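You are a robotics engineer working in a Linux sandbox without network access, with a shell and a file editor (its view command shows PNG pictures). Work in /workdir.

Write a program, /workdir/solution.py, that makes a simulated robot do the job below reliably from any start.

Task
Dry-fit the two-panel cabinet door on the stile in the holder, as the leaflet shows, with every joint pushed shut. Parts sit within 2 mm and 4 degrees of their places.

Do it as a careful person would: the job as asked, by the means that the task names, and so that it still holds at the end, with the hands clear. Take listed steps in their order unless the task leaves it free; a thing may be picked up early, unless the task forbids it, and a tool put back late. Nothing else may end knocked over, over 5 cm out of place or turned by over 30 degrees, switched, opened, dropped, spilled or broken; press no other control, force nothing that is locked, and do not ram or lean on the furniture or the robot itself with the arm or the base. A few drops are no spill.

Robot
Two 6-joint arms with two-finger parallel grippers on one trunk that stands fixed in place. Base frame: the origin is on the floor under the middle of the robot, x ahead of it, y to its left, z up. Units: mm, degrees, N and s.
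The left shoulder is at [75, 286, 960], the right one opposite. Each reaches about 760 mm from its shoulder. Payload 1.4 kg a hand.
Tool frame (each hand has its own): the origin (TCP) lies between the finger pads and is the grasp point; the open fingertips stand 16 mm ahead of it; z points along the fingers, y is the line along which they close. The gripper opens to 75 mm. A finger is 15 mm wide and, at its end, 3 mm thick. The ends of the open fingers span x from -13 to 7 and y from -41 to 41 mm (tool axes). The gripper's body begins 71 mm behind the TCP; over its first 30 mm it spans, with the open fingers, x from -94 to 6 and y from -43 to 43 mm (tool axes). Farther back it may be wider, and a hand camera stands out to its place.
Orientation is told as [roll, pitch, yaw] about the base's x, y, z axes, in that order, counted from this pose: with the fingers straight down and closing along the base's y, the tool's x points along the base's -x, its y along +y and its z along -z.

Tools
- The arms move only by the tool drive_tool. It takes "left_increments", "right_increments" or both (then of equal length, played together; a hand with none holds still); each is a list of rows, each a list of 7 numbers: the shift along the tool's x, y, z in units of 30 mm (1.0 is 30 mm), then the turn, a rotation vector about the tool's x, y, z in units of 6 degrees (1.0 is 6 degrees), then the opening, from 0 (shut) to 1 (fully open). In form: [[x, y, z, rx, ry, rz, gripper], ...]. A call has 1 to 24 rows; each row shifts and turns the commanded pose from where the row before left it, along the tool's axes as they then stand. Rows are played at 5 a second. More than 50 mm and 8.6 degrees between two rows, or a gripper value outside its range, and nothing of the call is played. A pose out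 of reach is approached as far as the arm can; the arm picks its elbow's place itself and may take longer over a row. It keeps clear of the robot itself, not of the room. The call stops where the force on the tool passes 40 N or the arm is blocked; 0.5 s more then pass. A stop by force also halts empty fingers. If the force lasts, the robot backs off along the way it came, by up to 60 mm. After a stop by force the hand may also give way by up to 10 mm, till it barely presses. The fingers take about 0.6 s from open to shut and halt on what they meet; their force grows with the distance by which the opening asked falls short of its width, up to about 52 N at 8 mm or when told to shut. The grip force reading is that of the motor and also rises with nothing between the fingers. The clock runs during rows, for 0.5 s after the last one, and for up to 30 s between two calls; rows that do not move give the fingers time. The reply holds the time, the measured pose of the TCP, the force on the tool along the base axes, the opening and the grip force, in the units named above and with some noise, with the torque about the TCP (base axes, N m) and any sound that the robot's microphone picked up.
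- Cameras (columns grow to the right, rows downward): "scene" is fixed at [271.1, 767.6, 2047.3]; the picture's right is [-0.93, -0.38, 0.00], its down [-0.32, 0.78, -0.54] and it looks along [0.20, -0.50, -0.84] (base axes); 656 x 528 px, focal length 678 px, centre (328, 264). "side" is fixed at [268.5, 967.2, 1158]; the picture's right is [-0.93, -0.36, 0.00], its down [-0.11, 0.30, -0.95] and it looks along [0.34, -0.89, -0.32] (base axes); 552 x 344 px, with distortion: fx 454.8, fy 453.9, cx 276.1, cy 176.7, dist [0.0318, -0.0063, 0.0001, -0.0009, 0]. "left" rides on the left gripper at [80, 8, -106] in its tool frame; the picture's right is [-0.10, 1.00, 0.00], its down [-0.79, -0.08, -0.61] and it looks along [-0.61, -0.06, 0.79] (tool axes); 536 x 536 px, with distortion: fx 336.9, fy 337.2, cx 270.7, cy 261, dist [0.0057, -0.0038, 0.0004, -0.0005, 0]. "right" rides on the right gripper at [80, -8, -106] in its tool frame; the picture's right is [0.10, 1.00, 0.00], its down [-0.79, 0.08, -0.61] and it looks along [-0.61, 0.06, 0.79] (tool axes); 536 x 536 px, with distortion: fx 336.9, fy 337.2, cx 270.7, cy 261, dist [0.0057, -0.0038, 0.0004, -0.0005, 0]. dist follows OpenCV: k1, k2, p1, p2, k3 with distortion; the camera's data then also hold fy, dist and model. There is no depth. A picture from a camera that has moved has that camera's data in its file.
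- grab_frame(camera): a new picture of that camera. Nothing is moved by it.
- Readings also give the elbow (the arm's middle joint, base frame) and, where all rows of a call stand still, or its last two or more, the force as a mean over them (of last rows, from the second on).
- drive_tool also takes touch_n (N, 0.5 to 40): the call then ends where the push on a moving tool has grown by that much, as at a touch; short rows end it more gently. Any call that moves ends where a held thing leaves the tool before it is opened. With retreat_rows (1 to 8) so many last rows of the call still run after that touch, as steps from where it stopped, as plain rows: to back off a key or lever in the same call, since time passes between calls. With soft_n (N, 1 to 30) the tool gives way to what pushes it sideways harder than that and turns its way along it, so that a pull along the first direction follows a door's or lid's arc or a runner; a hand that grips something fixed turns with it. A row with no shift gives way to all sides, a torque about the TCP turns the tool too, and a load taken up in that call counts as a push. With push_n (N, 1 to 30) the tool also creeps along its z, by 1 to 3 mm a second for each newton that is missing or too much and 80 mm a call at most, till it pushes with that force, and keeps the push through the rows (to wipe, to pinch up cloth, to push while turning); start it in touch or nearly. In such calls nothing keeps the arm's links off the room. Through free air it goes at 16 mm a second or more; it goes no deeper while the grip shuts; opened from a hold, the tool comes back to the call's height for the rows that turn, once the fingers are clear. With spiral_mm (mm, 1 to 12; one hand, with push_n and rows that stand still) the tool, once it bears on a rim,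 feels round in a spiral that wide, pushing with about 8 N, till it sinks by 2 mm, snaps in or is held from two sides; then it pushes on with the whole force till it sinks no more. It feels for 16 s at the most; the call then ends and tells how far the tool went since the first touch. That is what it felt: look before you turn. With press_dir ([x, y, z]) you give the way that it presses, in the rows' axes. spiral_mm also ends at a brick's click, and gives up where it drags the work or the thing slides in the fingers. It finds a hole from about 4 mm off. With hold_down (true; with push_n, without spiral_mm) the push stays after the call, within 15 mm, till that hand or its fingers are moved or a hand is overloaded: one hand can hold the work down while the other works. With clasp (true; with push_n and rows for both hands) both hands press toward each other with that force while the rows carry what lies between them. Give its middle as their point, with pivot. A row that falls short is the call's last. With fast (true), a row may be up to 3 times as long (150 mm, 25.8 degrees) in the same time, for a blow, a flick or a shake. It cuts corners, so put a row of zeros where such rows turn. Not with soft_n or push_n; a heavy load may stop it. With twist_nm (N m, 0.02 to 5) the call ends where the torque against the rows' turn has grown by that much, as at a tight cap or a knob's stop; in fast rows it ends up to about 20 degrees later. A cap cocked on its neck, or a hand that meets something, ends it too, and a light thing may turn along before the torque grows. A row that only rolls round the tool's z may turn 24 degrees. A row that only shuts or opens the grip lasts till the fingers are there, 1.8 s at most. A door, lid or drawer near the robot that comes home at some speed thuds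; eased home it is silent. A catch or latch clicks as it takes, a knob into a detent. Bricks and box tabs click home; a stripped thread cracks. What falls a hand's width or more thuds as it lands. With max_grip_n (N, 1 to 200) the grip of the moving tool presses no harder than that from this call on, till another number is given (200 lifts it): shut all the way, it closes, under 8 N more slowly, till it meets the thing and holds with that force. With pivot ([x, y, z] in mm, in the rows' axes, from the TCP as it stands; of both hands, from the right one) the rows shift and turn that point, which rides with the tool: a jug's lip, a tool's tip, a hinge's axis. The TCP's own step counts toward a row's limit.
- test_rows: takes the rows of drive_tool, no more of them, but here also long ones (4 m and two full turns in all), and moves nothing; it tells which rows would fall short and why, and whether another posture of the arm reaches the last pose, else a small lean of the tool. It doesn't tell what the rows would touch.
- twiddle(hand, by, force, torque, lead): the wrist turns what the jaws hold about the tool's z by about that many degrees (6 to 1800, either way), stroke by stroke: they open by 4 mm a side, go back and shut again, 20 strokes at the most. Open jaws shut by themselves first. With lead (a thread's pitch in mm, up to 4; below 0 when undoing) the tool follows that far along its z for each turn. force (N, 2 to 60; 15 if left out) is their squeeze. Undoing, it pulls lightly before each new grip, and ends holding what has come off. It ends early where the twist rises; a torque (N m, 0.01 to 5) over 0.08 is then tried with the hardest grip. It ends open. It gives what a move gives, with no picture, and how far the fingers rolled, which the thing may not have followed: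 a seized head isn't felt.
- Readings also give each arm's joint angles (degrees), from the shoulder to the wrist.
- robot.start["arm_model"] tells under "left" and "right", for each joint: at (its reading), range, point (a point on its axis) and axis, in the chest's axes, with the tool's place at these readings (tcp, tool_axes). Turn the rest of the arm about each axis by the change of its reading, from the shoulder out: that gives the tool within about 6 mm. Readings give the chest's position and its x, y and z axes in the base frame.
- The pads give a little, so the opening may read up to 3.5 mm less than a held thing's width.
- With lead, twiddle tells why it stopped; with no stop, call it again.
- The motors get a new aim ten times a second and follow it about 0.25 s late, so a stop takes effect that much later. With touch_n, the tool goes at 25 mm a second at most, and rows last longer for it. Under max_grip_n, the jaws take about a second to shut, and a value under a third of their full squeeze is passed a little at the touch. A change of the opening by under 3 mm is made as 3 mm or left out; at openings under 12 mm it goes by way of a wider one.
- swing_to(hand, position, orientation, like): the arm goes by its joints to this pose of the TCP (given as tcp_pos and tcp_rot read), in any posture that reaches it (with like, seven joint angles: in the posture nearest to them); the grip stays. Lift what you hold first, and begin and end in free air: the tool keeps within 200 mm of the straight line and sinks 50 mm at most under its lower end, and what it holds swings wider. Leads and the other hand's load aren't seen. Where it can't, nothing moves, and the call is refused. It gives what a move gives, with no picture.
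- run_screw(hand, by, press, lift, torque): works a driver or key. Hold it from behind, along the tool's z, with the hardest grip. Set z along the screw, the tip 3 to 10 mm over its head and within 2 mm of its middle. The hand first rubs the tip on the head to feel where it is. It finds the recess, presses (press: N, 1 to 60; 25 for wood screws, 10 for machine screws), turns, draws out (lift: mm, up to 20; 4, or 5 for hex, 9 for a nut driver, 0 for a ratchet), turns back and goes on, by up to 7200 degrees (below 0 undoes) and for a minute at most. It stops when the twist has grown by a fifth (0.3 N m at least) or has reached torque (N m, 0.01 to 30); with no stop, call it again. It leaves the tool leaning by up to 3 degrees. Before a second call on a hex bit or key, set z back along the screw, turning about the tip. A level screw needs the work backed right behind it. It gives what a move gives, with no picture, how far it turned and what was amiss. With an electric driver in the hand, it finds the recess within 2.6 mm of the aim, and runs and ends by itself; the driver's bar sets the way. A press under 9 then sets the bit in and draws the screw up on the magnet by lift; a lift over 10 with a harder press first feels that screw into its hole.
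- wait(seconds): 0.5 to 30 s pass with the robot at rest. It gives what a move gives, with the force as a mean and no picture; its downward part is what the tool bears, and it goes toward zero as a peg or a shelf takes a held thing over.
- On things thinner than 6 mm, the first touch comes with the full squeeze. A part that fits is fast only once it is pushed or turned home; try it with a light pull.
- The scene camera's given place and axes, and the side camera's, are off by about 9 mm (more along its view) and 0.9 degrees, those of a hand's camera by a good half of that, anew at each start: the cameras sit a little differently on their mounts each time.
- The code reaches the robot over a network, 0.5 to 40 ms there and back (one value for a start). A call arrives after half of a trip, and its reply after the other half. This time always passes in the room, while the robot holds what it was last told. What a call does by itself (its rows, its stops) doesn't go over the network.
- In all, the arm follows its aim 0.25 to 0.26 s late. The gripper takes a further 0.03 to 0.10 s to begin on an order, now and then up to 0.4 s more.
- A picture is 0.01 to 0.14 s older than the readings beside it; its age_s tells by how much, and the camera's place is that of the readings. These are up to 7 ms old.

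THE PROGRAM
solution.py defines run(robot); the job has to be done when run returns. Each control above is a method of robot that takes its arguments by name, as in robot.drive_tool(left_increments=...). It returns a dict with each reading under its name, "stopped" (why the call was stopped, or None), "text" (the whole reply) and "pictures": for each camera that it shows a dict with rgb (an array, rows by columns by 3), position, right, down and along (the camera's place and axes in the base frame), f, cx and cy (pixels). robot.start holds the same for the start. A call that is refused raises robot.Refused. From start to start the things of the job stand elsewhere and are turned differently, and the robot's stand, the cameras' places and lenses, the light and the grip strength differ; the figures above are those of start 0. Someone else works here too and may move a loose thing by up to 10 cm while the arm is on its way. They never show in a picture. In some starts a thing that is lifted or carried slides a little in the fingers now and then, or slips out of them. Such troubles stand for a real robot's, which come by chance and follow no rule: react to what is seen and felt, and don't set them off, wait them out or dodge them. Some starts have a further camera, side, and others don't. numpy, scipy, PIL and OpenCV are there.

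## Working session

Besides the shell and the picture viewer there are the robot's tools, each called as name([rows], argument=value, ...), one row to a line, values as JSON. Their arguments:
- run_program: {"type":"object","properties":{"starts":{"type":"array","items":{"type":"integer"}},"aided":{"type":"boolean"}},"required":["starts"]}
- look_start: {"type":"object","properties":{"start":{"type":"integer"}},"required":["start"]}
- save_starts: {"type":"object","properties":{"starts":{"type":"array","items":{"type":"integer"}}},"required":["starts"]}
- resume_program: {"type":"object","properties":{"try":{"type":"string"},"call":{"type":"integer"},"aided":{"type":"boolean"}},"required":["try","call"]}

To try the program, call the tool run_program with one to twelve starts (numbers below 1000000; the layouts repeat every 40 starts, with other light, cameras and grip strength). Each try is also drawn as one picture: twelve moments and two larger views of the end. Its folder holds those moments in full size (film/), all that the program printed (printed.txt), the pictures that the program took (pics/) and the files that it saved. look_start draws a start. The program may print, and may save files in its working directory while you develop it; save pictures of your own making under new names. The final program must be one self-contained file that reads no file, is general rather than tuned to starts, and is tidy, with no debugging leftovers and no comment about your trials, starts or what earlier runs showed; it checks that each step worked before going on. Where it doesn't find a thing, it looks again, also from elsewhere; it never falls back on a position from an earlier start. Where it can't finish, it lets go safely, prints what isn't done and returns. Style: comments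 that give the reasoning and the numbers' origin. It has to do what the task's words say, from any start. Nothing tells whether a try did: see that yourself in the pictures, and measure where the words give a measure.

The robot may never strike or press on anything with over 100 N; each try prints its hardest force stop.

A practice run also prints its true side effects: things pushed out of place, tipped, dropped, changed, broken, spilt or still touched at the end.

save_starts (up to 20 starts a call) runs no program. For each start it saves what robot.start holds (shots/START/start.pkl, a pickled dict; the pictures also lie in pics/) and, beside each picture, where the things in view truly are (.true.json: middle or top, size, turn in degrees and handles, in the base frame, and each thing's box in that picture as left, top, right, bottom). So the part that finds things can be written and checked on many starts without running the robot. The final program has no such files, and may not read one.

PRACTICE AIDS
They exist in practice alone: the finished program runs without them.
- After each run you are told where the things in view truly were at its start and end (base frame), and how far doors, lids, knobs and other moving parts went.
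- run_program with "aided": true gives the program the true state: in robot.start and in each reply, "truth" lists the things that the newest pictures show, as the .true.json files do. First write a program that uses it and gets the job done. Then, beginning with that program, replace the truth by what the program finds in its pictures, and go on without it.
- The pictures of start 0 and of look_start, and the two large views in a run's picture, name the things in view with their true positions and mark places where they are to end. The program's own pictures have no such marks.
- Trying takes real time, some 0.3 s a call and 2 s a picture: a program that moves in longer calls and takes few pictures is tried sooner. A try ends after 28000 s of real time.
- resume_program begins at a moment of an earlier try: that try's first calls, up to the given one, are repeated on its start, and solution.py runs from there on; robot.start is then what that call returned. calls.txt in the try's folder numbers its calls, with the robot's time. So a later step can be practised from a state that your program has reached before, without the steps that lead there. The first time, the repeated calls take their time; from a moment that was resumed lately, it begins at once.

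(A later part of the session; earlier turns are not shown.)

```bash
cd /workdir; cat src/0_header.txt src/f_parts.py src/h_plan.py
```

```text
"""Dry-fits a two-panel cabinet door on the stile in the holder, in the leaflet's six steps.

The parts are found by laying the edges of their known shapes onto the pictures. The same fit
tells where the hands truly are, since their readings are off by millimetres and degrees. Each
part is taken, passed to the other hand if need be, lined up under both hand cameras, pushed home
and measured. After a setback the bench is surveyed again and the step goes on from what is seen.
"""



# ---------------------------------------------------------------------------
# The parts: how they can be gripped, and where they go
# ---------------------------------------------------------------------------

HALF_TURNS = [pose(R) for R in (EYE, rz(180), rx(180), ry(180))]
TWIST = HALF_TURNS[3]                   # takes the groove of a stile or end rail to its other side


def grips(closing, points, approaches, beyond, cost=0.0):
    """Tool poses that close along a part's axis, with the tips `beyond` mm past a point."""
    return [(pose(np.column_stack([np.cross(y, z), y, z]), p + (beyond - 16) * z), closing, cost)
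            for p in np.array(points, float) for z in approaches
            for y in (EYE[closing], -EYE[closing])]


def fan(middle, axis, angles):
    return turn(axis, np.array(angles)) @ middle


class Kind:
    """`flips` leave the part the same; the grasps are given once and repeated for every flip."""

    def __init__(self, shape, weight, flips, grasps, lift=32):
        self.shape, self.weight, self.flips = shape, weight, np.array(flips)
        self.lift, self.lopsided = lift, len(flips) < 4
        radius = shape.half[1]
        x, z = grid(*[np.linspace(radius - h, h - radius, int(np.ceil(h / 9)) + 1)
                      for h in shape.half[::2]])
        self.balls, self.radii = np.column_stack([x, 0 * x, z]), np.full(len(x), radius)
        rows = {tuple((flip @ T).round(1).ravel() + 0.0): (flip @ T, 2 * shape.half[axis], cost)
                for flip in HALF_TURNS for T, axis, cost in grasps}
        T, width, cost = map(np.array, zip(*rows.values()))
        palm = hand_centres(T, width)[:, ~FINGER_BALLS]
        free = box_gaps(palm, HAND_BALLS[~FINGER_BALLS, 3], np.eye(4), shape.half).min(1) > 5
        self.grasps = Grasps(T[free], width[free], cost[free], self.way_out(T[free]))

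    def way_out(self, grasps):
        """How far a hand has to draw back from a grasp till even shut fingers are 12 mm clear."""
        steps = np.arange(24, 130, 6)
        fingers = hand_centres(grasps[..., None, :, :] @ shift(z=-steps), 0)[..., FINGER_BALLS, :]
        gaps = box_gaps(fingers, HAND_BALLS[FINGER_BALLS, 3], np.eye(4), self.shape.half).min(-1)
        return steps[(gaps > 12).argmax(-1)]

    def flip_between(self, a, b, within):
        """The flip that turns pose a into pose b, to within so many degrees, or None."""
        return next((flip for flip in self.flips if norm(log6(inv(a @ flip) @ b)[3:]) < within), None)


class Grasps:
    def __init__(self, T, width, cost, back):
        self.T, self.width, self.cost, self.back = T, width, cost, back
        self.approach = np.maximum(back, 42)    # from this far back the part is looked at

    def __getitem__(self, index):
        return Grasps(self.T[index], self.width[index], self.cost[index], self.back[index])


def rail_grasps():
    """Across the width the fingers cross the grooves; along them they could slip in."""
    return (grips(0, [(0, 0, z) for z in (0, 22, 44)], fan(Y, 0, range(-60, 61, 15)), 5)
            + grips(1, [(0, 0, z) for z in (0, 25, 50)], fan(-Z, 1, range(0, 151, 30)), 3, 0.1))


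# Weights are those of pine, beech and plywood of these sizes.
TENON_KIND = Kind(TENON, 0.04, HALF_TURNS,
                  grips(0, [(0, 0, 10.5)], fan(-Z, 0, (0, 20, 35, 45, 52, 60, 70, 80, 90)), 6.5)
                  + grips(0, [(0, 0, 10.5)], fan(-Z, 0, (60, 75, 90, 105, 120)), 1.0, 1.0)
                  + grips(1, [(0, 0, 10.5)], fan(-Z, 1, (0, 25, 50, 75)), 4.5, 0.2))
NARROW_KIND = Kind(NARROW_RAIL, 0.5, HALF_TURNS[::2], rail_grasps())
WIDE_KIND = Kind(WIDE_RAIL, 0.6, HALF_TURNS, rail_grasps())
STILE_KIND = Kind(STILE, 1.5, HALF_TURNS[:2], [
    grasp for x in (0, 32, 60) for grasp in
    grips(1, [(x, 0, 8)], fan(-Z, 1, range(-60, 61, 15)), 2, x / 150)
    + (grips(2, [(x, 0, 0)], fan(Y, 2, range(-60, 61, 15)), 5, x / 150) if x else [])],
    45)
PANEL_KIND = Kind(PANEL, 0.6, HALF_TURNS,
                  grips(1, [(x, 0, 60) for x in (0, 24, 48)], fan(-Z, 1, range(-60, 61, 20)), 3)
                  + grips(1, [(x, 0, z) for x in (48.5, 25) for z in (0, 30, 58)],
                          fan(-X, 1, (-60, -40, -20, -8, 0, 8, 20, 40, 60)), 3), 40)


class Part(Body):
    shape = property(lambda self: self.kind.shape)      # a closer look may change a rail's kind

    def __init__(self, name, kind, T=np.eye(4), carrier=None):
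        self.name, self.kind, self.T, self.carrier, self.examined = name, kind, T, carrier, False
        self.home = carrier and (carrier, inv(carrier.T) @ T)       # its place in its tray


def kit():
    """All that is to be found on the bench, in groups that move as one."""
    def tray(name, shape, part, kind, places):
        body = Body(name, shape, shift(z=TABLE + shape.half[2]))
        return [body] + [Part(part, kind, shift(x, y, TABLE + z), body) for x, y, z in places]

    return [[Body("leaflet", LEAFLET, shift(z=TABLE))],
            tray("stand", STAND, "panel", PANEL_KIND, [(0, -28, 78), (0, 28, 78)]),
            tray("block", BLOCK, "tenon", TENON_KIND, zip(*grid((-32.5, 32.5), (-50, 0, 50), [25]))),
            *([Part(name, kind)] for name, kind in [("stile", STILE_KIND), ("rail", NARROW_KIND)] * 2
              + [("rail", WIDE_KIND)])]


def upward(T):
    """The pose, turned over about its x axis if need be so that its z axis points up."""
    return T if T[2, 2] > 0 else T @ HALF_TURNS[2]


class Seat:
    """A part's place on its base. It goes in straight down, and meets its mates `entry` mm above.

    Each of its `ways` is an angle by which the part may lean toward the robot (where the arm
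    does not reach otherwise), a height at which the hand lets go, and the cost of that. `joints`
    are the places along it where it is a push fit, and `pushes` the forces that the grip passes
    on. A part for a long, blunt slot comes in tilted by `wedge` degrees, one edge first. The seat
    sways with its `rails`, which can lean by 7 degrees and swivel by 4 on their tenons.
    """

    def __init__(self, name, kind, base, offset, entry, ways, joints=(), pushes=(), wedge=0,
                 rails=()):
        self.name, self.kind, self.base, self.offset = name, kind, base, offset
        self.entry, self.ways, self.joints = entry, ways, joints
        self.pushes, self.wedge, self.rails = pushes, wedge, rails
        self.part = None

    @property
    def upright(self):
        return (self.base.part if isinstance(self.base, Seat) else self.base).T @ self.offset

    @property
    def T(self):
        if not self.rails:
            return self.upright
        ideal, actual, weights = [], [], np.tile((5, 5, 1), len(self.rails))
        for rail in self.rails:
            groove = 19 * np.sign((inv(rail.offset) @ self.offset)[0, 3]) * (self.kind is PANEL_KIND)
            points = np.array([(-6, 0, 65), (6, 0, 65), (0, 0, -65)]) + groove * X
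            ideal += [*apply(rail.upright, points)]
            actual += [*apply(rail.part.T, points) - rail.gaps(rail.part.T) * Z]
        a, b = (np.average(points, 0, weights) for points in (ideal, actual))
        R = Rotation.align_vectors(actual - b, ideal - a, weights)[0].as_matrix()
        return pose(R, b - R @ a) @ self.upright

    def flip(self, part):
        """How a part that is at least started into this seat is turned in it, or else None."""
        misses, play = self.misses(part.T), (9 if self.wedge else 4, 4)
        if part.kind is self.kind and not part.jammed and (np.abs(misses[:, :2]) < play).all() and (
                -4 < misses[:, 2].max() < self.entry - 1):
            return self.kind.flip_between(self.T, part.T, 12)

    def snap(self, T):
        """The pose nearest to T that the seat allows: only height and a little tilt are free."""
        place, half = self.T, self.kind.shape.half
        if self.gaps(T).max() < 0.5:
            return place
        # The play is about half a millimetre at the mouth; a long part tilts by its joints' gaps.
        off = log6(inv(place) @ T)
        loose = 0.6 / max(self.entry - abs(off[2]), 8) / DEG
        tilt = np.clip(off[3:5], -loose, loose)
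        tilt[1] = off[4] if half[0] > 50 else tilt[1]
        foot = Z * (8 - half[2]) * np.sign(place[2, 2])
        return place @ shift(z=off[2]) @ about(foot, rx(tilt[0]) @ ry(tilt[1]))

    def gaps(self, T):
        """How far each joint stands open; of a loose fit, how far each end stands proud."""
        ends = self.kind.shape.half[0] * np.array([-1, 1])
        return np.interp(self.joints or ends, ends, self.misses(T)[:, 2])

    def misses(self, T):
        """How far each end of the lower edge of a part at T is off: along, across and up."""
        half = self.kind.shape.half
        off = inv(upward(self.T)) @ T
        ends = np.array([(s * half[0], 0, -half[2]) for s in (-1, 1)])
        return apply(off, ends * np.sign(np.diag(off)[:3])) - ends


def seats(holder):
    """The leaflet's six steps. A tenon goes in by half its length; the grooves are 8.6 mm deep."""
    def tenons(name, z, rails):
        return [Seat(f"{name} {place} tenon", TENON_KIND, stile, shift(x, 0, z), 19.5,
                     [(0, 0, 0), (0, 6, 0.8)], [0], (14, 22), rails=rails[i:i + 1])
                for i, (place, x) in enumerate(places)]

    places = list(zip(("left", "middle", "right"), MORTISES))
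    # The slot's 0.8 mm of play take a stile that leans by less than 16 degrees; else it topples.
    stile = Seat("lower stile", STILE_KIND, holder, np.eye(4), 30, pushes=(4, 4, 5), wedge=8,
                 ways=[(0, 0, 0)] + [(sign * lean, hold, 0.3 + (lean / 10) ** 2) for sign in (1, -1)
                                     for lean, hold in ((4, 21), (8, 23), (11, 24))])
    rails = [Seat(f"{place} rail", NARROW_KIND if x else WIDE_KIND, stile,
                  pose(rz(180 * (x > 0)), (x, 0, 87.5)), 19.5, [(0, 0, 0)], [0], (16, 26, 34))
             for place, x in places]
    # Once in its grooves a panel slides on by its own weight. A leaning one would bind in them, so
    # where the arm reaches no other way, it is only set into their mouth and stood up from there.
    ways = ([(0, hold, hold / 150) for hold in (20, 50, 80, 100)]
            + [(lean, 133, 1 + lean / 100 + (lean / 16) ** 3) for lean in (0, 3, 6, 10, 14, 18, 23, 28)])
    panels = [Seat(f"{place} panel", PANEL_KIND, stile, shift(x, 0, 86), 138.6, ways, rails=rails[i:i + 2])
              for i, (place, x) in enumerate(zip(("left", "right"), BAYS))]
    # The panel farther to the side goes first, as the hand's camera then hangs into the other bay.
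    panels.sort(key=lambda seat: -abs(apply(holder.T, seat.offset[:3, 3])[1]))
    top = Seat("upper stile", STILE_KIND, stile, pose(rx(180), (0, 0, 175)), 19.5,
               [(0, 0, 0), (0, 9, 0.2), (0, 14, 0.5), (0, 17, 0.9)], MORTISES, (16,), rails=rails)
    return [stile, *tenons("lower", 22.5, []), *rails, *panels, *tenons("upper", 152.5, rails), top]


# ---------------------------------------------------------------------------
# Planning: which hand grips a part how, and whether it has to change hands on its way
# ---------------------------------------------------------------------------

HANDOVER = 1.0                          # costs are counted in hand-overs


def cramp(gap, leeway, fine=False):
    """What it costs to work close to things, or close to the arm's limits."""
    return np.where((gap > 0.5) & (leeway > 1), 0.7 * np.clip(1 - gap / 8, 0, 1)
                    + (1.8 if fine else 0.6) * np.clip(1 - leeway / 35, 0, 1) ** 2, np.inf)


def strain(arm, poses, opening, things):
    """What it costs the arm to take up each of a few poses in turn, for a stack of such choices."""
    q, leeway = arm.solve(poses)
    leeway, gap = leeway.min(0), np.zeros(leeway.shape[1:])
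    gap[leeway > 1] = body_gap(arm.balls(q[:, leeway > 1], opening), ARM_RADII, things).min(0)
    return cramp(gap, leeway)


class Approach:
    """How a hand comes to a part, with the jaws `spare` mm wider than that.

    Where it does not reach otherwise it leans toward the robot, or is turned about the vertical
    by a `slant`; the part is then brought into line by being gripped and lifted.
    """

    def __init__(self, lean=0, slant=0, spare=20):
        self.lean, self.slant, self.spare = lean, slant, spare
        self.cost = (lean / 25) ** 2 + abs(slant) / 8 + (slant / 20) ** 2 + max(20 - spare, 0) / 10

    def opening(self, width):
        return np.minimum(width + self.spare, OPEN)

    def pose(self, arm, part, grasp):
        """Where the jaws shut; a fingertip that would dig into the bench is raised."""
        T = part.T @ grasp.T
        across = unit(T[..., :3, 1] * (1, 1, 0))
        outward = np.sign((across * (T[..., :3, 3] - (60, 300 * arm.side, 0))).sum(-1, keepdims=True))
        T = tipped(tipped(T, np.cross(across * outward, Z), self.lean), Z, self.slant)
        lowest = tip_height(T) - np.abs(T[..., 2, 1]) * (self.opening(grasp.width) / 2 + 3.2)
        return shift(z=np.maximum(TABLE + 1.5 - lowest, 0) * bool(self.lean)) @ T


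def tip_height(T):
    """Of the lower corner of a fingertip, midway between the jaws."""
    return apply(T, np.array([(-6, 0, 16), (5, 0, 16)]))[..., 2].min(-1)


IN_LINE = [Approach()]
LEANING = [Approach(lean, 0, 20 + lean / 2) for lean in (10, 20, 30, 40)]
SKEWED = [Approach(lean, slant, spare + abs(slant) / 2) for lean, spare in ((7, 10), (13, 11), (13, 16), (30, 35))
          for slant in (0, -8, 8, -16, 16, -25, 25)]


def pick_options(cell, arm, part, lift=None):
    """The cost of each grasp for taking the part from where it rests, and the approach it needs."""
    grasps, top = part.kind.grasps, apply(part.T, part.shape.vertices)[:, 2].max()
    best, approaches = np.full(len(grasps.T), np.inf), np.full(len(grasps.T), None)
    others = LEANING if part.jammed or part in cell.door else (LEANING + SKEWED) * (part.kind is STILE_KIND)
    lift = lift or max(part.kind.lift, part.jammed)
    for approach in IN_LINE + others:
        if approach.cost > best.min() + 2:
            continue
        T = approach.pose(arm, part, grasps)
        q, leeway = arm.solve(np.array([T, T @ shift(z=-grasps.approach / 2),
                                        T @ shift(z=-grasps.approach), shift(z=lift) @ T]))
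        leeway, cost = leeway.min(0), grasps.cost + approach.cost
        overlap = top - tip_height(T) - np.abs(T[:, 2, 1]) * grasps.width / 2       # of the upper pad
        i = np.flatnonzero((leeway > 1) & (cost < best) & (overlap > 4))
        balls = arm.balls(q[:3, i], approach.opening(grasps.width[i]))
        cost = cost[i] + cramp(body_gap(balls, ARM_RADII, cell.obstacles()).min(0), leeway[i])
        approaches[i[cost < best[i]]] = approach
        best[i] = np.minimum(best[i], cost)
    return best, approaches


def pick_cost(cell, part):
    return min(pick_options(cell, arm, part)[0].min() for arm in cell.arms)


class Fitting:
    """One way to put a part into its seat: turned by a flip, and leaning to the robot or from it."""

    def __init__(self, seat, flip, lean, hold):
        self.seat, self.flip, self.lean, self.hold = seat, flip, abs(lean), hold
        self.toward = X if lean < 0 else -X     # where it leans
        self.tilt = max(self.lean, seat.wedge)  # as it arrives

    def tool(self, grasp, height, tilt, beyond=0.0):
        """The tool's pose with the part above its seat, tilted about its foot.

        The foot is the edge that is then lowest; it is `beyond` mm off its side of the seat.
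        """
        seat, half = self.seat, self.seat.kind.shape.half
        # Deep in its seat, the part takes the rails along.
        T = seat.upright if seat.rails and height < seat.entry - 8 else seat.T
        axis, up = T[:3, 0] * np.sign(T[1, 0]) * self.toward[0], upward(T)[:3, 2]
        away = np.cross(up, axis)
        T = pose(EYE, up * height + away * beyond) @ T
        return tipped(T @ self.flip @ grasp, axis, tilt, T[:3, 3] - up * half[2] - away * half[1])


def seat_options(cell, arm, part, seat, grasps):
    """The cost of each grasp for fitting the part, and the way that it would be fitted."""
    best, ways = np.full(len(grasps.T), np.inf), np.full(len(grasps.T), None)
    things = cell.obstacles(part)
    for (lean, hold, extra), flip in itertools.product(seat.ways, part.kind.flips):
        way = Fitting(seat, flip, lean, hold)
        cost = grasps.cost + extra
        i = np.flatnonzero(cost < best)
        G = grasps.T[i]
        last = way.tool(G, hold, way.lean)
        back = grasps.back[i] * (part.shape is not PANEL)       # a panel drops out of the way
        q, leeway = arm.solve(np.array([last, last @ shift(z=-back), way.tool(G, seat.entry - 2, way.lean),
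                                        way.tool(G, seat.entry + 10, way.tilt)]))
        leeway = leeway.min(0) - 3
        i, q, leeway = i[leeway > 1], q[:, leeway > 1], leeway[leeway > 1]
        gap = body_gap(arm.balls(q, grasps.width[i] + 6), ARM_RADII, things).min(0)
        cost = cost[i] + cramp(gap, leeway, True) + bool(seat.joints) * arm.give(q[0]) / 25
        ways[i[cost < best[i]]] = way
        best[i] = np.minimum(best[i], cost)
    return best, ways


class Meetings:
    """Random poses of a part in the air over the bench, where both hands may reach it."""

    def __init__(self, cell, part):
        self.cell, self.part, count = cell, part, 700
        x = max(cell.holder.T[0, 3] - 150, 390)
        self.T = pose(Rotation.random(count, random_state=cell.rng).as_matrix(),
                      cell.rng.uniform((x - 30, -70, 860), (x + 40, 70, 1080), (count, 3)))

    def reached(self, arm, grasps):
        return arm.solve(self.T @ grasps.T[:, None])[1] > 20

    def costs(self, giver, given, taken):
        """For every pair of a grasp of the giver and one of the other hand."""
        chances = self.reached(giver, given) @ self.reached(giver.other, taken).T.astype(float)
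        cost = np.full(chances.shape, np.inf)
        holding = hand_centres(given.T, given.width + 6)
        taking = hand_centres(taken.T, taken.width + 14)
        for i, row in enumerate(chances):
            j = np.flatnonzero(row > 1)
            gap = ball_gap(holding[i], HAND_BALLS[:, 3], taking[j], HAND_BALLS[:, 3])
            cost[i, j] = np.where(gap > 4, HANDOVER + 1 / row[j] + np.clip(1 - gap / 16, 0, 1),
                                  np.inf)
        return cost

    def best(self, giver, given, taken):
        """The part's pose at which one pair of grasps has the most room, or None."""
        taker, kind, things = giver.other, self.part.kind, self.cell.obstacles(self.part)
        (a, a_leeway), (b, b_leeway) = (
            arm.solve(self.T @ G.T @ shift(z=np.linspace(0, -G.approach, 3))[:, None])
            for arm, G in ((giver, given), (taker, taken)))
        leeway = np.minimum(a_leeway, b_leeway).min(0)
        i = np.flatnonzero(leeway > 8)
        a, b = giver.balls(a[:, i], given.width + 8), taker.balls(b[:, i], taken.width + 14)
        part, arms = apply(self.T[i], kind.balls), slice(len(HAND_BALLS), None)
        room = np.minimum.reduce([
            body_gap(a, ARM_RADII, things).min(0), body_gap(b, ARM_RADII, things).min(0),
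            body_gap(part, kind.radii, things),
            *(ball_gap(p[0][:, arms], ARM_RADII[arms], q[0], ARM_RADII) for p, q in ((a, b), (b, a))),
            *(ball_gap(p[0][:, arms], ARM_RADII[arms], part, kind.radii) for p in (a, b))])
        hands = np.minimum(ball_gap(a[0], ARM_RADII, b, ARM_RADII),
                           ball_gap(a, ARM_RADII, b[0], ARM_RADII)).min(0)
        cost = self.T[i, 2, 3] / 200 - np.minimum(room, 45) / 30 - np.minimum(leeway[i], 50) / 50
        cost[(room < 18) | (hands < 2)] = np.inf
        return self.T[i[cost.argmin()]] if np.isfinite(cost).any() else None


def cheapest(cost, count):
    index = np.argsort(cost)[:count]
    return index[np.isfinite(cost[index])]


class Plan:
    """The cheapest chain of grasps from where a part is into its seat; only its start is kept.

    `arm` has the part by `grasp`, or takes it so after an `approach`. It then fits it in the `way`
    given, or else passes it on at the pose `meeting` to the other hand's grasp `taken`.
    """

    def __init__(self, cell, part, seat):
        self.part, grasps, self.cost = part, part.kind.grasps[:], np.inf
        # What has failed is not just repeated: each setback makes the choice more random.
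        grasps.cost = grasps.cost + cell.rng.uniform(0, 0.2 * min(cell.setbacks, 6), len(grasps.cost))
        self.way = self.meeting = None
        ends = {arm: seat_options(cell, arm, part, seat, grasps) for arm in cell.arms}
        holder = cell.hand_with(part)
        if holder:
            held = Grasps(holder.grasp[None], np.array([holder.width]),
                          np.array([0.5 * max(holder.failures - 1, 0)]), part.kind.way_out(holder.grasp[None]))
            starts = {holder: (held, np.zeros(1), [None])}
        else:
            starts = {arm: (grasps, *pick_options(cell, arm, part)) for arm in cell.arms}
        for arm, (first, cost, approaches) in starts.items():
            end, ways = seat_options(cell, arm, part, seat, first) if holder else ends[arm]
            i = np.argmin(cost + end)
            if cost[i] + end[i] < self.cost:
                self.cost, self.way = cost[i] + end[i], ways[i]
                self.arm, self.grasp, self.approach = arm, first[i], approaches[i]
        meetings = Meetings(cell, part)
        for twice, (arm, (first, cost, approaches)) in itertools.product((0, 1), starts.items()):
            end = ends[arm if twice else arm.other][0]
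            if cost.min() + end.min() + (1 + twice) * HANDOVER >= self.cost:
                continue
            i, k = cheapest(cost, 12 if twice else 36), cheapest(end, 16 if twice else 48)
            if twice:
                j = np.arange(len(grasps.T))
                back = meetings.costs(arm, grasps[k], grasps).T + end[k]
            else:
                j, back = k, end[k, None]
            there = cost[i, None] + meetings.costs(arm, first[i], grasps[j]) + grasps.cost[j]
            for _ in range(25):
                total = there + back.min(1)
                a, b = np.unravel_index(total.argmin(), total.shape)
                c = back[b].argmin()
                if total[a, b] >= self.cost:
                    break
                if twice and meetings.best(arm.other, grasps[j[b]], grasps[k[c]]) is None:
                    back[b, c] = np.inf
                elif (meeting := meetings.best(arm, first[i[a]], grasps[j[b]])) is None:
                    there[a, b] = np.inf
                else:
                    self.cost, self.way, self.meeting = total[a, b], None, meeting
                    self.arm, self.grasp, self.approach = arm, first[i[a]], approaches[i[a]]
                    self.taken = grasps[j[b]]
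```

```bash
cd /workdir; cat src/i_skills.py src/l_job.py
```

```text
# ---------------------------------------------------------------------------
# Taking a part, and passing it from hand to hand
# ---------------------------------------------------------------------------

PINCHING = 6                            # a grip (N) that lifts a part but lets it follow its guides


def clamp(arm, part, width):
    """Shuts the jaws and, if they close on the part, notes how it must now lie between them."""
    before = part.T
    arm.jaws(0)
    if not -4.5 < arm.width - width < 2.5:
        raise Setback(f"the jaws did not close on the {part.name}")
    arm.other.held, part.carrier, part.examined, part.jammed = None, None, False, 0
    arm.held, arm.grasp, arm.gripped, arm.failures = part, squared(inv(before) @ arm.tool()), width, 0


def glance(cell, arm):
    """The hand's own camera mostly tells well enough how a part lies in its jaws."""
    fit = cell.look([arm], [cell.in_jaws(arm)], 20)
    arm.held.examined = fit.support([arm.held])[0] > GOOD


def check_grip(cell, arm):
    """The other hand looks at a held part from the side, as it may have slid far in the jaws."""
    part, results = arm.held, []
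    with contextlib.suppress(NoWay):
        gap = cell.gaps(arm, arm.q)
        arm.move(shift(-25 * (8 < gap < 40), 0, 40 * (gap < 40)) @ arm.tool())
    with contextlib.suppress(NoWay):
        cell.watch(arm.other, apply(part.T, part.shape.vertices), across=arm.tool()[:3, ::2].T,
                   ranges=(260, 340, 420))
    views, grasp = [cell.view(hand) for hand in cell.arms], arm.grasp
    for x, z, angle in zip(*grid(*[(0, -30, 30)] * 3)):
        arm.grasp = tipped(grasp, grasp[:3, 1], angle) @ shift(x, 0, z)
        if (np.abs(apply(arm.grasp, PINCH)) < part.shape.half + 10).all():
            fit = Fit(views, [part], cell.bodies, [cell.in_jaws(arm, 12, 12)]
                      + [in_space(view, 1.5, 0.4) for view in views], 45)
            wrong = part.kind.lopsided and groove_contrast(cell, views, part) < -0.06
            results.append((fit.evidence([part]), inv(part.T @ TWIST if wrong else part.T) @ arm.tool()))
            good = fit.support()[0] > GOOD + 0.1
            fit.place(0 * fit.x)
            if good:
                break
    arm.grasp = max(results, key=lambda result: result[0], default=(0, grasp))[1]
    say('check grip', np.array([e for e, _ in results]), log6(inv(grasp) @ arm.grasp))
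    part.examined = cell.look(cell.arms, [cell.in_jaws(arm)], 12, views).found
    if not part.examined:
        arm.grasp = grasp
        arm.carry()


def close_in(cell, arm, goal, approach, freedoms, least=0.38):
    """Brings the fingers to a goal in two stages, each after a look; trays show only faintly."""
    for stop, mm, reach in ((approach - 21, 8, 30), (0, 2, 10)):
        cell.locate([arm], freedoms(mm), reach, least)
        off = log6(inv(goal()) @ arm.tool())[:3]
        if norm(off[:2]) > 3:
            arm.move(goal() @ shift(z=off[2]))
        arm.settle(goal() @ shift(z=-stop))


def take(cell, plan, part):
    arm, grasp = plan.arm, plan.grasp

    def goal():
        return plan.approach.pose(arm, part, grasp)

    cell.park(arm.other)
    arm.jaws(plan.approach.opening(grasp.width))
    cell.travel(arm, goal() @ shift(z=-grasp.approach))
    cell.group(part)[0].examined = False        # until the close look has borne it out
    close_in(cell, arm, goal, grasp.approach, lambda mm: cell.loose(part, mm))
    cell.group(part)[0].examined = True
    lift = shift(z=max(part.kind.lift, part.jammed))
    lifted = lift @ goal()
    if part.jammed and part.shape is PANEL:     # gripped hard, it would bind and lift the rails
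        arm.jaws(0, PINCHING)
        arm.move(lifted, speed=5)
        part.T = lift @ part.T
    clamp(arm, part, grasp.width)
    say('clamped', arm.width, log6(inv(grasp.T) @ arm.grasp))
    arm.move(lifted)
    glance(cell, arm)
    say('lifted', part.examined, part.T[:3, 3], part.T[:3, 0], part.T[:3, 2], [t for t in true(cell, part.name) if norm(t[0] - part.T[:3, 3]) < 60])


def hand_over(cell, plan, part):
    giver, taker, taken = plan.arm, plan.arm.other, plan.taken
    if ball_gap(giver.balls(giver.solve(plan.meeting @ giver.grasp)[0]), ARM_RADII,
                taker.balls(), ARM_RADII) < 60:
        cell.park(taker)
    cell.travel(giver, plan.meeting @ giver.grasp)
    taker.jaws(min(taken.width + 16, OPEN))
    cell.travel(taker, part.T @ taken.T @ shift(z=-taken.approach))
    close_in(cell, taker, lambda: part.T @ taken.T, taken.approach,
             lambda mm: [in_space(part, mm, mm / 2)], 0.56)
    clamp(taker, part, taken.width)
    draw_back(giver, part)
    glance(cell, taker)


def put_down(cell, arm):
    """Lays the held part on a free spot of the bench, as flat as the grasp allows."""
    part, count = arm.held, 3000
    R = (rz(cell.rng.uniform(0, 360, count)) @ rx(15 * cell.rng.integers(24, size=count))
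         @ ry(90 * cell.rng.integers(4, size=count)))
    places = cell.holder.T[:3, 3] + cell.rng.uniform((-190, -500, 0), (100, 500, 0), (count, 3))
    places[:, 2] = TABLE + np.abs(R[:, 2]) @ part.shape.half
    T = pose(R, places)
    q, leeway = arm.solve(np.array([T, shift(z=30) @ T]) @ arm.grasp)
    i = np.flatnonzero(leeway.min(0) > 5)
    room = body_gap(apply(T[i], part.kind.balls), part.kind.radii, cell.obstacles(part), bench=False)
    gap = body_gap(arm.balls(q[0, i], arm.width + 14), ARM_RADII, cell.obstacles(part))
    cost = places[i, 2] / 5 - room / 20 + cramp(np.minimum(gap, room - 8), leeway.min(0)[i])
    if not np.isfinite(cost).any():
        raise Setback(f"there is no room to put the {part.name} down")
    goal = T[i[cost.argmin()]] @ arm.grasp
    cell.park(arm.other)
    cell.travel(arm, shift(z=30) @ goal)
    arm.move(shift(z=-2) @ goal, speed=4)
    arm.held, part.examined = None, False
    arm.relax()
    draw_back(arm, part)


def draw_back(arm, part):
    arm.jaws(arm.width + 15)
    arm.move(arm.tool() @ shift(z=-part.kind.way_out(arm.grasp) - 3))


def trailings(cell, part):
    """Ways to drag a part by a spot near its end: their cost, the spot's track and the part's new pose.

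    It trails like a cart whose axle is a quarter of its length from the other end. It is the
    easier to grip the more it points at a shoulder, as the hand can then come at it aslant.
    """
    start, half, long = part.T, part.shape.half.max(), part.shape.half.argmax()
    top = apply(start, part.shape.vertices)[:, 2].max()
    for end, angle, length in itertools.product((-1, 1), range(-120, 121, 20), (40, 70, 100, 140, 190)):
        lever, way = end * start[:3, long] * (1, 1, 0), np.linspace(0, length, 6)
        spot, steps = np.append((start[:3, 3] + 0.75 * half * lever)[:2], top), np.outer(way, rz(angle) @ lever)
        left = 2 * np.arctan(np.tan(angle * DEG / 2) * np.exp(-way / (1.25 * half))) / DEG
        places = pose(EYE, steps) @ about(spot, rz(angle - left)) @ start
        # It may brush the holder, which is screwed down.
        room = np.minimum(*(body_gap(apply(places, part.kind.balls), part.kind.radii, things, bench=False) + more
                            for things, more in ((cell.obstacles(part, cell.holder), 0), ([cell.holder], 14))))
        if room.min() >= min(room[0] - 3, 6) and places[-1, 0, 3] > cell.centre[0] - 190:
            part.T = places[-1]
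            line = apply(part.T, np.outer(np.linspace(-half, half, 5), EYE[long]))
            far = norm(np.abs(line[:, :2]) - (60, 300)).min()
            cost = min(pick_cost(cell, part), 5) + max(far - 560, 0) / 50 + length / 200
            part.T = start
            yield cost, spot + steps, places[-1]


def lowest_tip(R):
    """The point of the shut fingertips that bears when the hand is so turned.

    It is set a little short, as the tips' end holds better on a narrow top than their flank.
    """
    tip = corners((-4.5, -2.5, 16), (3.5, 2.5, 16))
    low = np.exp(-(R @ tip.T)[..., 2, :] / 0.5)
    return (low / low.sum(-1, keepdims=True)) @ tip


def draw_near(cell, part):
    """Drags a part that no hand can grip, with the shut fingertips bearing on its top."""
    heading, pitch, roll = grid(range(-60, 61, 15), range(0, 71, 10), range(-90, 91, 45))
    R, things = rz(heading) @ ry(-pitch) @ DOWN @ rz(roll), cell.obstacles(part)
    for _, track, place in sorted(trailings(cell, part), key=lambda option: option[0]):
        hands = pose(R, track[:, None] - (R @ lowest_tip(R)[..., None])[..., 0])
        poses = np.array([*shift(z=35) @ hands[::5], *shift(z=-10) @ hands[[0, 2, 5]]])
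        costs = [strain(arm, poses, 0, things) + pitch / 70 + np.abs(roll) / 300 for arm in cell.arms]
        if np.min(costs) < 1.8 + 0.3 * cell.setbacks:
            break
    else:
        raise NoWay(f"no hand reaches the {part.name}")
    arm, hand = np.unravel_index(np.argmin(costs), np.shape(costs))
    arm, hands, start = cell.arms[arm], hands[:, hand], part.T
    say('draw near', arm.name, track[0], track[-1], pitch[hand], log6(place))
    cell.park(arm.other)
    cell.shut(arm)
    cell.travel(arm, shift(z=35) @ hands[0])
    part.examined = False
    cell.locate([arm], cell.loose(part, 8), 30, 0.38)
    hands = part.T @ inv(start) @ hands
    arm.settle(shift(z=4) @ hands[0])
    # The tips hold better than the bench does, so the harder they bear the surer they drag.
    arm.move(hands[0], speed=3, force=-4 * Z, point=16 * Z)
    arm.through(list(arm.solve(hands[1:])[0]), 6, force=2 * unit(track[-1] - track[0]) - 4 * Z, point=16 * Z)
    part.T = place
    arm.move(shift(z=35) @ hands[-1])


# ---------------------------------------------------------------------------
# Sliding the stand round where no hand gets in line with its panels, and back again
# ---------------------------------------------------------------------------

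GRIP_RADIUS = 75.0      # of the stand's friction on the bench: 50 if spread evenly, 90 at the corners
IN_PLACE = 0.85         # of the 50 mm and 30 degrees that the stand may end out of place
# Grips on a panel's upright edges, deep enough to hold when they come at a slant.
HANDLES = np.array([flip @ T for flip in HALF_TURNS[:2] for T, _, _ in
                    grips(1, [(42, 0, z) for z in (0, 30, 58)], fan(-X, 1, (-6, -20, -35)), 3)])


class Stroke:
    """A push with the shut fingertips along `way` at a spot on the stand's side, in the stand's frame.

    The stand turns about a fixed pivot through the poses `path`, and the hand turns with it.
    """

    TIPS = np.array([0, 0, 14.0])

    def __init__(self, spot, way, length):
        self.spot, self.way, self.length, lever = spot, way, length, np.cross(spot, way)[2]
        pivot, angle = np.cross(Z, way) * GRIP_RADIUS ** 2 / lever, length * lever / (GRIP_RADIUS ** 2 + lever ** 2)
        self.path = about(pivot, rz(np.linspace(0, angle / DEG, 5)))

    def short_of(self, hand):
        return shift(*-22 * self.way) @ hand

    def choose_hand(self, cell, stand):
        """The cost of this push, with the arm and the hand's pose that are best for it."""
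        group = cell.group(stand)
        others, places = cell.obstacles(*group), stand.T @ self.path
        heading, dip, roll = grid(np.arctan2(self.way[1], self.way[0]) / DEG + np.arange(-45, 46, 15),
                                  (25, 35, 45, 60, 75), range(-90, 91, 45))
        R = rz(heading) @ ry(dip - 90) @ DOWN @ rz(roll)
        hands = pose(R, self.spot - R @ self.TIPS)
        start = stand.T @ self.short_of(hands)
        pushing = np.array([*(places[::2, None] @ hands), places[-1] @ hands @ shift(z=-40)])
        costs = [strain(arm, np.array([start @ shift(z=-40), start]), 0, others + group)
                 + strain(arm, pushing, 0, others) for arm in cell.arms]
        arm, hand = np.unravel_index(np.argmin(costs), np.shape(costs))
        return np.min(costs) if slides_freely(places, others) else np.inf, cell.arms[arm], hands[hand]

    def play(self, cell, stand, arm, hand):
        cell.park(arm.other)
        cell.shut(arm)
        cell.travel(arm, stand.T @ self.short_of(hand) @ shift(z=-40))
        stand.examined = False
        close_in(cell, arm, lambda: stand.T @ self.short_of(hand), 40, lambda mm: cell.loose(stand, mm))
        places = stand.T @ self.path
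        # It takes about 1 N to slide the empty stand.
        arm.through(list(arm.solve(places @ hand)[0]), 6, point=self.TIPS, force=places[2, :3, :3] @ self.way)
        slide_to(cell, stand, places[-1])
        say('stroke', self.length, log6(stand.T), log6(inv(stand.T @ hand) @ arm.tool()))
        arm.move(shift(*-8 * stand.T[:3, :3] @ self.way) @ arm.tool() @ shift(z=-35))


STROKES = [Stroke(STAND.half * (side * EYE[axis] + end * EYE[1 - axis]) + 4 * Z, rz(slant) @ EYE[axis] * -side,
                  length) for axis, side, end, slant, length in itertools.product(
                      (0, 1), (-1, 1), (-0.8, -0.5, -0.2, 0.2, 0.5, 0.8), (-15, 0, 15), (15, 25, 38, 52, 70))]


def displacement(home, T):
    way = log6(inv(home) @ T)
    return np.maximum(norm(way[..., :2]) / 50, np.abs((way[..., 5] + 90) % 180 - 90) / 30)


def stand_room(places, others):
    rim = np.column_stack(grid(np.linspace(-65, 65, 6), np.linspace(-40, 40, 4), [0]))
    return body_gap(apply(places, rim), np.full(len(rim), 12), others, bench=False)


def slides_freely(places, others):
    room = stand_room(places, others)
    return room.min() >= min(room[0], 6)


def slide_to(cell, stand, T):
    """Notes that the stand has slid to about T; it has to be looked at again."""
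    level = pose(rz(np.arctan2(T[1, 0], T[0, 0]) / DEG), (*T[:2, 3], stand.T[2, 3]))
    motion, stand.examined = level @ inv(stand.T), False
    for body in cell.group(stand):
        body.T = motion @ body.T


def plan_drag(cell, stand, home):
    """An arm, a panel and a handle on it, the slant at which that is reached, and the stand's new place."""
    group = cell.group(stand)
    others, slants = cell.obstacles(*group), np.arange(-60, 61, 7.5)
    x, y, angle = cell.rng.normal((-18, 0, 0), (26, 20, 30), (1500, 3)).T
    places = shift(x, y) @ home @ pose(rz(angle))
    places = places[stand_room(places, others) > 8]
    handles = np.array([inv(stand.T) @ upward(panel.T) @ HANDLES for panel in group[1:]])
    held = {arm: strain(arm, places[None, :, None, None] @ handles, 26, others) for arm in cell.arms}
    # A place is good if all panels are easy to take there, and it is near the old one, or else one
    # push away from the robot brings the stand back.
    pushed = displacement(home, places[:, None] @ np.array([stroke.path[-1] for stroke in STROKES]))
    pushed[places[:, 0, :3] @ np.array([stroke.way for stroke in STROKES]).T < 0.6] = np.inf
    out = displacement(home, places)
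    worth = np.minimum(*held.values()).min(2).sum(1) + np.where(
        out < IN_PLACE - 0.05, 0.2 * out, 0.3 + 0.1 * out + np.maximum(pushed.min(1) - 0.5, 0))
    options = []
    for arm in cell.arms:
        first = tipped(stand.T @ handles, Z, slants[:, None, None, None])
        costs = (strain(arm, np.array([first, first @ shift(z=-42)]), 48, cell.obstacles())
                 + (slants[:, None, None] / 90) ** 2 + HANDLES[:, 2, 3] / 600)      # high up, it tips
        for s, p, h in np.argwhere(np.isfinite(costs)):
            way = log6(inv(first[s, p, h]) @ places @ handles[p, h])
            total = costs[s, p, h] + worth + held[arm][:, p, h] / 2 + norm(way * (1, 1, 1, 2, 2, 2)) / 800
            options += [(total[n], arm, p, h, slants[s], first[s, p, h], way[n]) for n in cheapest(total, 6)]
    for cost, arm, p, h, slant, first, way in sorted(options, key=lambda option: option[0])[:300]:
        path = first @ exp6(np.linspace(0, way, 5))
        swept = np.vstack([tipped(stand.T @ handles[p, h], Z, np.linspace(0, slant, 4)[:, None]), path])
        if slides_freely(swept @ inv(handles[p, h]), others) and np.isfinite(strain(arm, path[:, None], 6, others)):
            say('drag %.2f' % cost, arm.name, p, log6(HANDLES[h]), slant, log6(inv(home) @ path[-1] @ inv(handles[p, h])))
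            return arm, group[1 + p], HANDLES[h], slant, path[-1] @ inv(handles[p, h])
    raise NoWay("the stand cannot be slid round")


def bring_round(cell, stand):
    """Pinches a panel's edge at a slant, which turns the stand into line, and drags it by that."""
    arm, panel, handle, slant, place = plan_drag(cell, stand, cell.displaced.setdefault(stand, stand.T))

    def goal():
        return tipped(upward(panel.T) @ handle, Z, slant)

    cell.park(arm.other)
    arm.jaws(48)
    cell.travel(arm, goal() @ shift(z=-42))
    stand.examined = False
    close_in(cell, arm, goal, 42, lambda mm: cell.loose(panel, mm))
    grip = inv(stand.T) @ upward(panel.T) @ handle
    for opening in (30, 22, 14, 0):
        arm.jaws(opening)
        say('pinch', arm.width, arm.force)
    if abs(arm.width - 5) > 3:
        raise Setback("the jaws did not close on the panel")
    try:
        way = (place @ grip - arm.tool())[:3, 3] * (1, 1, 0)
        arm.move(place @ grip, speed=6, force=way / max(norm(way), 15) * 2)     # 2 N slide it
        arm.relax()
    finally:
        slide_to(cell, stand, arm.tool() @ inv(grip))
    say('dragged', log6(inv(place) @ stand.T), arm.force)
    arm.jaws(26)
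    arm.move(arm.tool() @ shift(z=-42))


def push_toward(cell, stand, home):
    """Plays the stroke that leaves the stand nearest to its place."""
    best, choice = np.inf, None
    for stroke in STROKES:
        left = displacement(home, stand.T @ stroke.path[-1]) + stroke.length / 300
        if left < min(best, displacement(home, stand.T)):
            cost, arm, hand = stroke.choose_hand(cell, stand)
            if left + cost / 2 < best:
                best, choice = left + cost / 2, (stroke, arm, hand)
    if not choice:
        raise NoWay("no hand reaches where the stand has to be pushed")
    stroke, arm, hand = choice
    say('poke', '%.2f' % best, arm.name, stroke.length, stroke.way, stroke.spot, log6(hand))
    stroke.play(cell, stand, arm, hand)


def put_back(cell):
    for stand, home in cell.displaced.items():
        for _ in range(5):
            survey(cell)
            if stand not in cell.bodies:
                raise Setback("the stand is not found")
            say('put back', '%.2f' % displacement(home, stand.T), log6(inv(home) @ stand.T))
            if displacement(home, stand.T) < IN_PLACE:
                break
            push_toward(cell, stand, home)
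        else:
            raise Setback("the stand does not go back to its place")


# ---------------------------------------------------------------------------
# The job
# ---------------------------------------------------------------------------

ATTEMPTS = 10                           # at one seat


def take_stock(cell):
    """What was taken for the holder counts as that only once a hand's camera has seen it."""
    if not (cell.left.sightings or cell.right.sightings):
        cell.missing = kit()
        find_holder(cell)
    survey(cell)


def choose(cell, seat):
    """The loose part that is to go into the seat."""
    parts = [body for body in cell.bodies if body.shape is seat.kind.shape and body not in cell.door]
    if not parts:
        raise Setback(f"there is nothing to make the {seat.name} of")
    if seat.kind is STILE_KIND:
        # A stile on or behind the holder must go first: later it could not be got at.
        return max(parts, key=lambda part: apply(part.T, STILE.vertices)[:, 0].max()
                   - 3 * body_gap(apply(part.T, STILE_KIND.balls), STILE_KIND.radii, [cell.holder],
                                  bench=False))
    # The hand's camera trails below it, so the parts nearest to the robot are in its way.
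    started = [part for part in parts if part.jammed or seat.flip(part) is not None]
    return min(started or parts, key=lambda part: min(pick_cost(cell, part), 9) + part.T[0, 3] / 200)


def fill(cell, seat):
    """Goes on from whatever state the work is in, until the seat holds its part."""
    for count in range(8):
        part = cell.left.held or cell.right.held
        if not part:
            survey(cell)
            part = choose(cell, seat)
            if (flip := seat.flip(part)) is not None:
                return cell.seat(seat, part, flip)
        elif not part.examined:
            check_grip(cell, cell.hand_with(part))
        awkward = 0 if cell.hand_with(part) else pick_cost(cell, part)
        with contextlib.suppress(NoWay):
            if part.shape is PANEL and part.carrier and awkward > 0.3 + 0.2 * count:
                bring_round(cell, part.carrier)
                continue
            if not (part.carrier or part.jammed) and awkward > max(5 - cell.setbacks, 2) + count:
                draw_near(cell, part)
                continue
        for _ in range(3):              # the places for a hand-over are drawn at random
            if np.isfinite((plan := Plan(cell, part, seat)).cost):
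                break
        else:
            if cell.hand_with(part):
                put_down(cell, cell.hand_with(part))
            raise Setback(f"no grasp gets the {part.name} into its seat")
        say('plan %.1f' % plan.cost, plan.arm.name, log6(plan.grasp.T), plan.approach and vars(plan.approach), plan.way and (-plan.way.lean * plan.way.toward[0], plan.way.hold))
        if not cell.hand_with(part):
            take(cell, plan, part)
        elif plan.way:
            return fit_part(cell, plan, part)
        else:
            hand_over(cell, plan, part)
    raise Setback(f"the {part.name} keeps changing hands")


def regain(cell):
    """After a setback: notes what has slipped out, and gets the hands clear of what they are at."""
    for arm in cell.arms:
        arm.failures += 1
        if arm.slipped():
            cell.lose(arm.held)
            arm.held = None
        elif arm.held:
            arm.held.examined = False
    for arm in sorted(cell.arms, key=lambda arm: bool(arm.held)):
        with contextlib.suppress(Setback):
            arm.relax()
            if cell.gaps(arm, arm.q) < 8 and (arm.held or arm.width > 2):
                arm.jaws(0 if arm.held else max(arm.opening, arm.width + 12))
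            for _ in range(4):
                if cell.gaps(arm, arm.q) < 8:
                    arm.move(shift(z=25) @ arm.tool() if arm.held else arm.tool() @ shift(z=-25))
    for arm in cell.arms:
        with contextlib.suppress(Setback):
            if not arm.held:
                cell.park(arm)


def persist(cell, step, attempts=ATTEMPTS):
    for cell.setbacks in range(attempts):
        try:
            return step()
        except Setback as setback:
            print(f"setback: {setback}")
            say('SETBACK', setback)
            regain(cell)
            if cell.setbacks == attempts - 1:
                raise


def complete(cell, seat):
    say('=====', seat.name)
    if seat in cell.open_seats():
        fill(cell, seat)
    # What stays just a little proud is pushed home by the parts above.
    if drive_home(cell, seat) > 4 and not seat.joints:
        cell.door.remove(seat.part)
        give_up_on(seat, seat.part)


def finish(cell):
    """If the upper stile is at its height over the lower one, all joints between them are shut."""
    top = cell.seats[-1]
    complete(cell, top)
    if inspect(cell, top).max() > 1.5 * SHUT:
        raise Setback("the joints do not shut")


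def run(robot):
    cell = Cell(robot)
    try:
        for arm in cell.arms:
            arm.anchor()
        persist(cell, functools.partial(take_stock, cell), 4)
        for seat in cell.seats:
            persist(cell, functools.partial(complete, cell, seat))
        persist(cell, functools.partial(finish, cell))
        print("The door is together.")
    except Setback:
        print("not done:", ", ".join(seat.name for seat in cell.open_seats()) or "the last joints")
    for arm in cell.arms:
        with contextlib.suppress(Setback):
            if arm.held:
                persist(cell, functools.partial(put_down, cell, arm), 3)
    try:
        persist(cell, functools.partial(put_back, cell), 4)
    except Setback:
        print("not done: the panels' stand is not back in its place")
    for arm in cell.arms:
        with contextlib.suppress(Setback):
            cell.park(arm)
```

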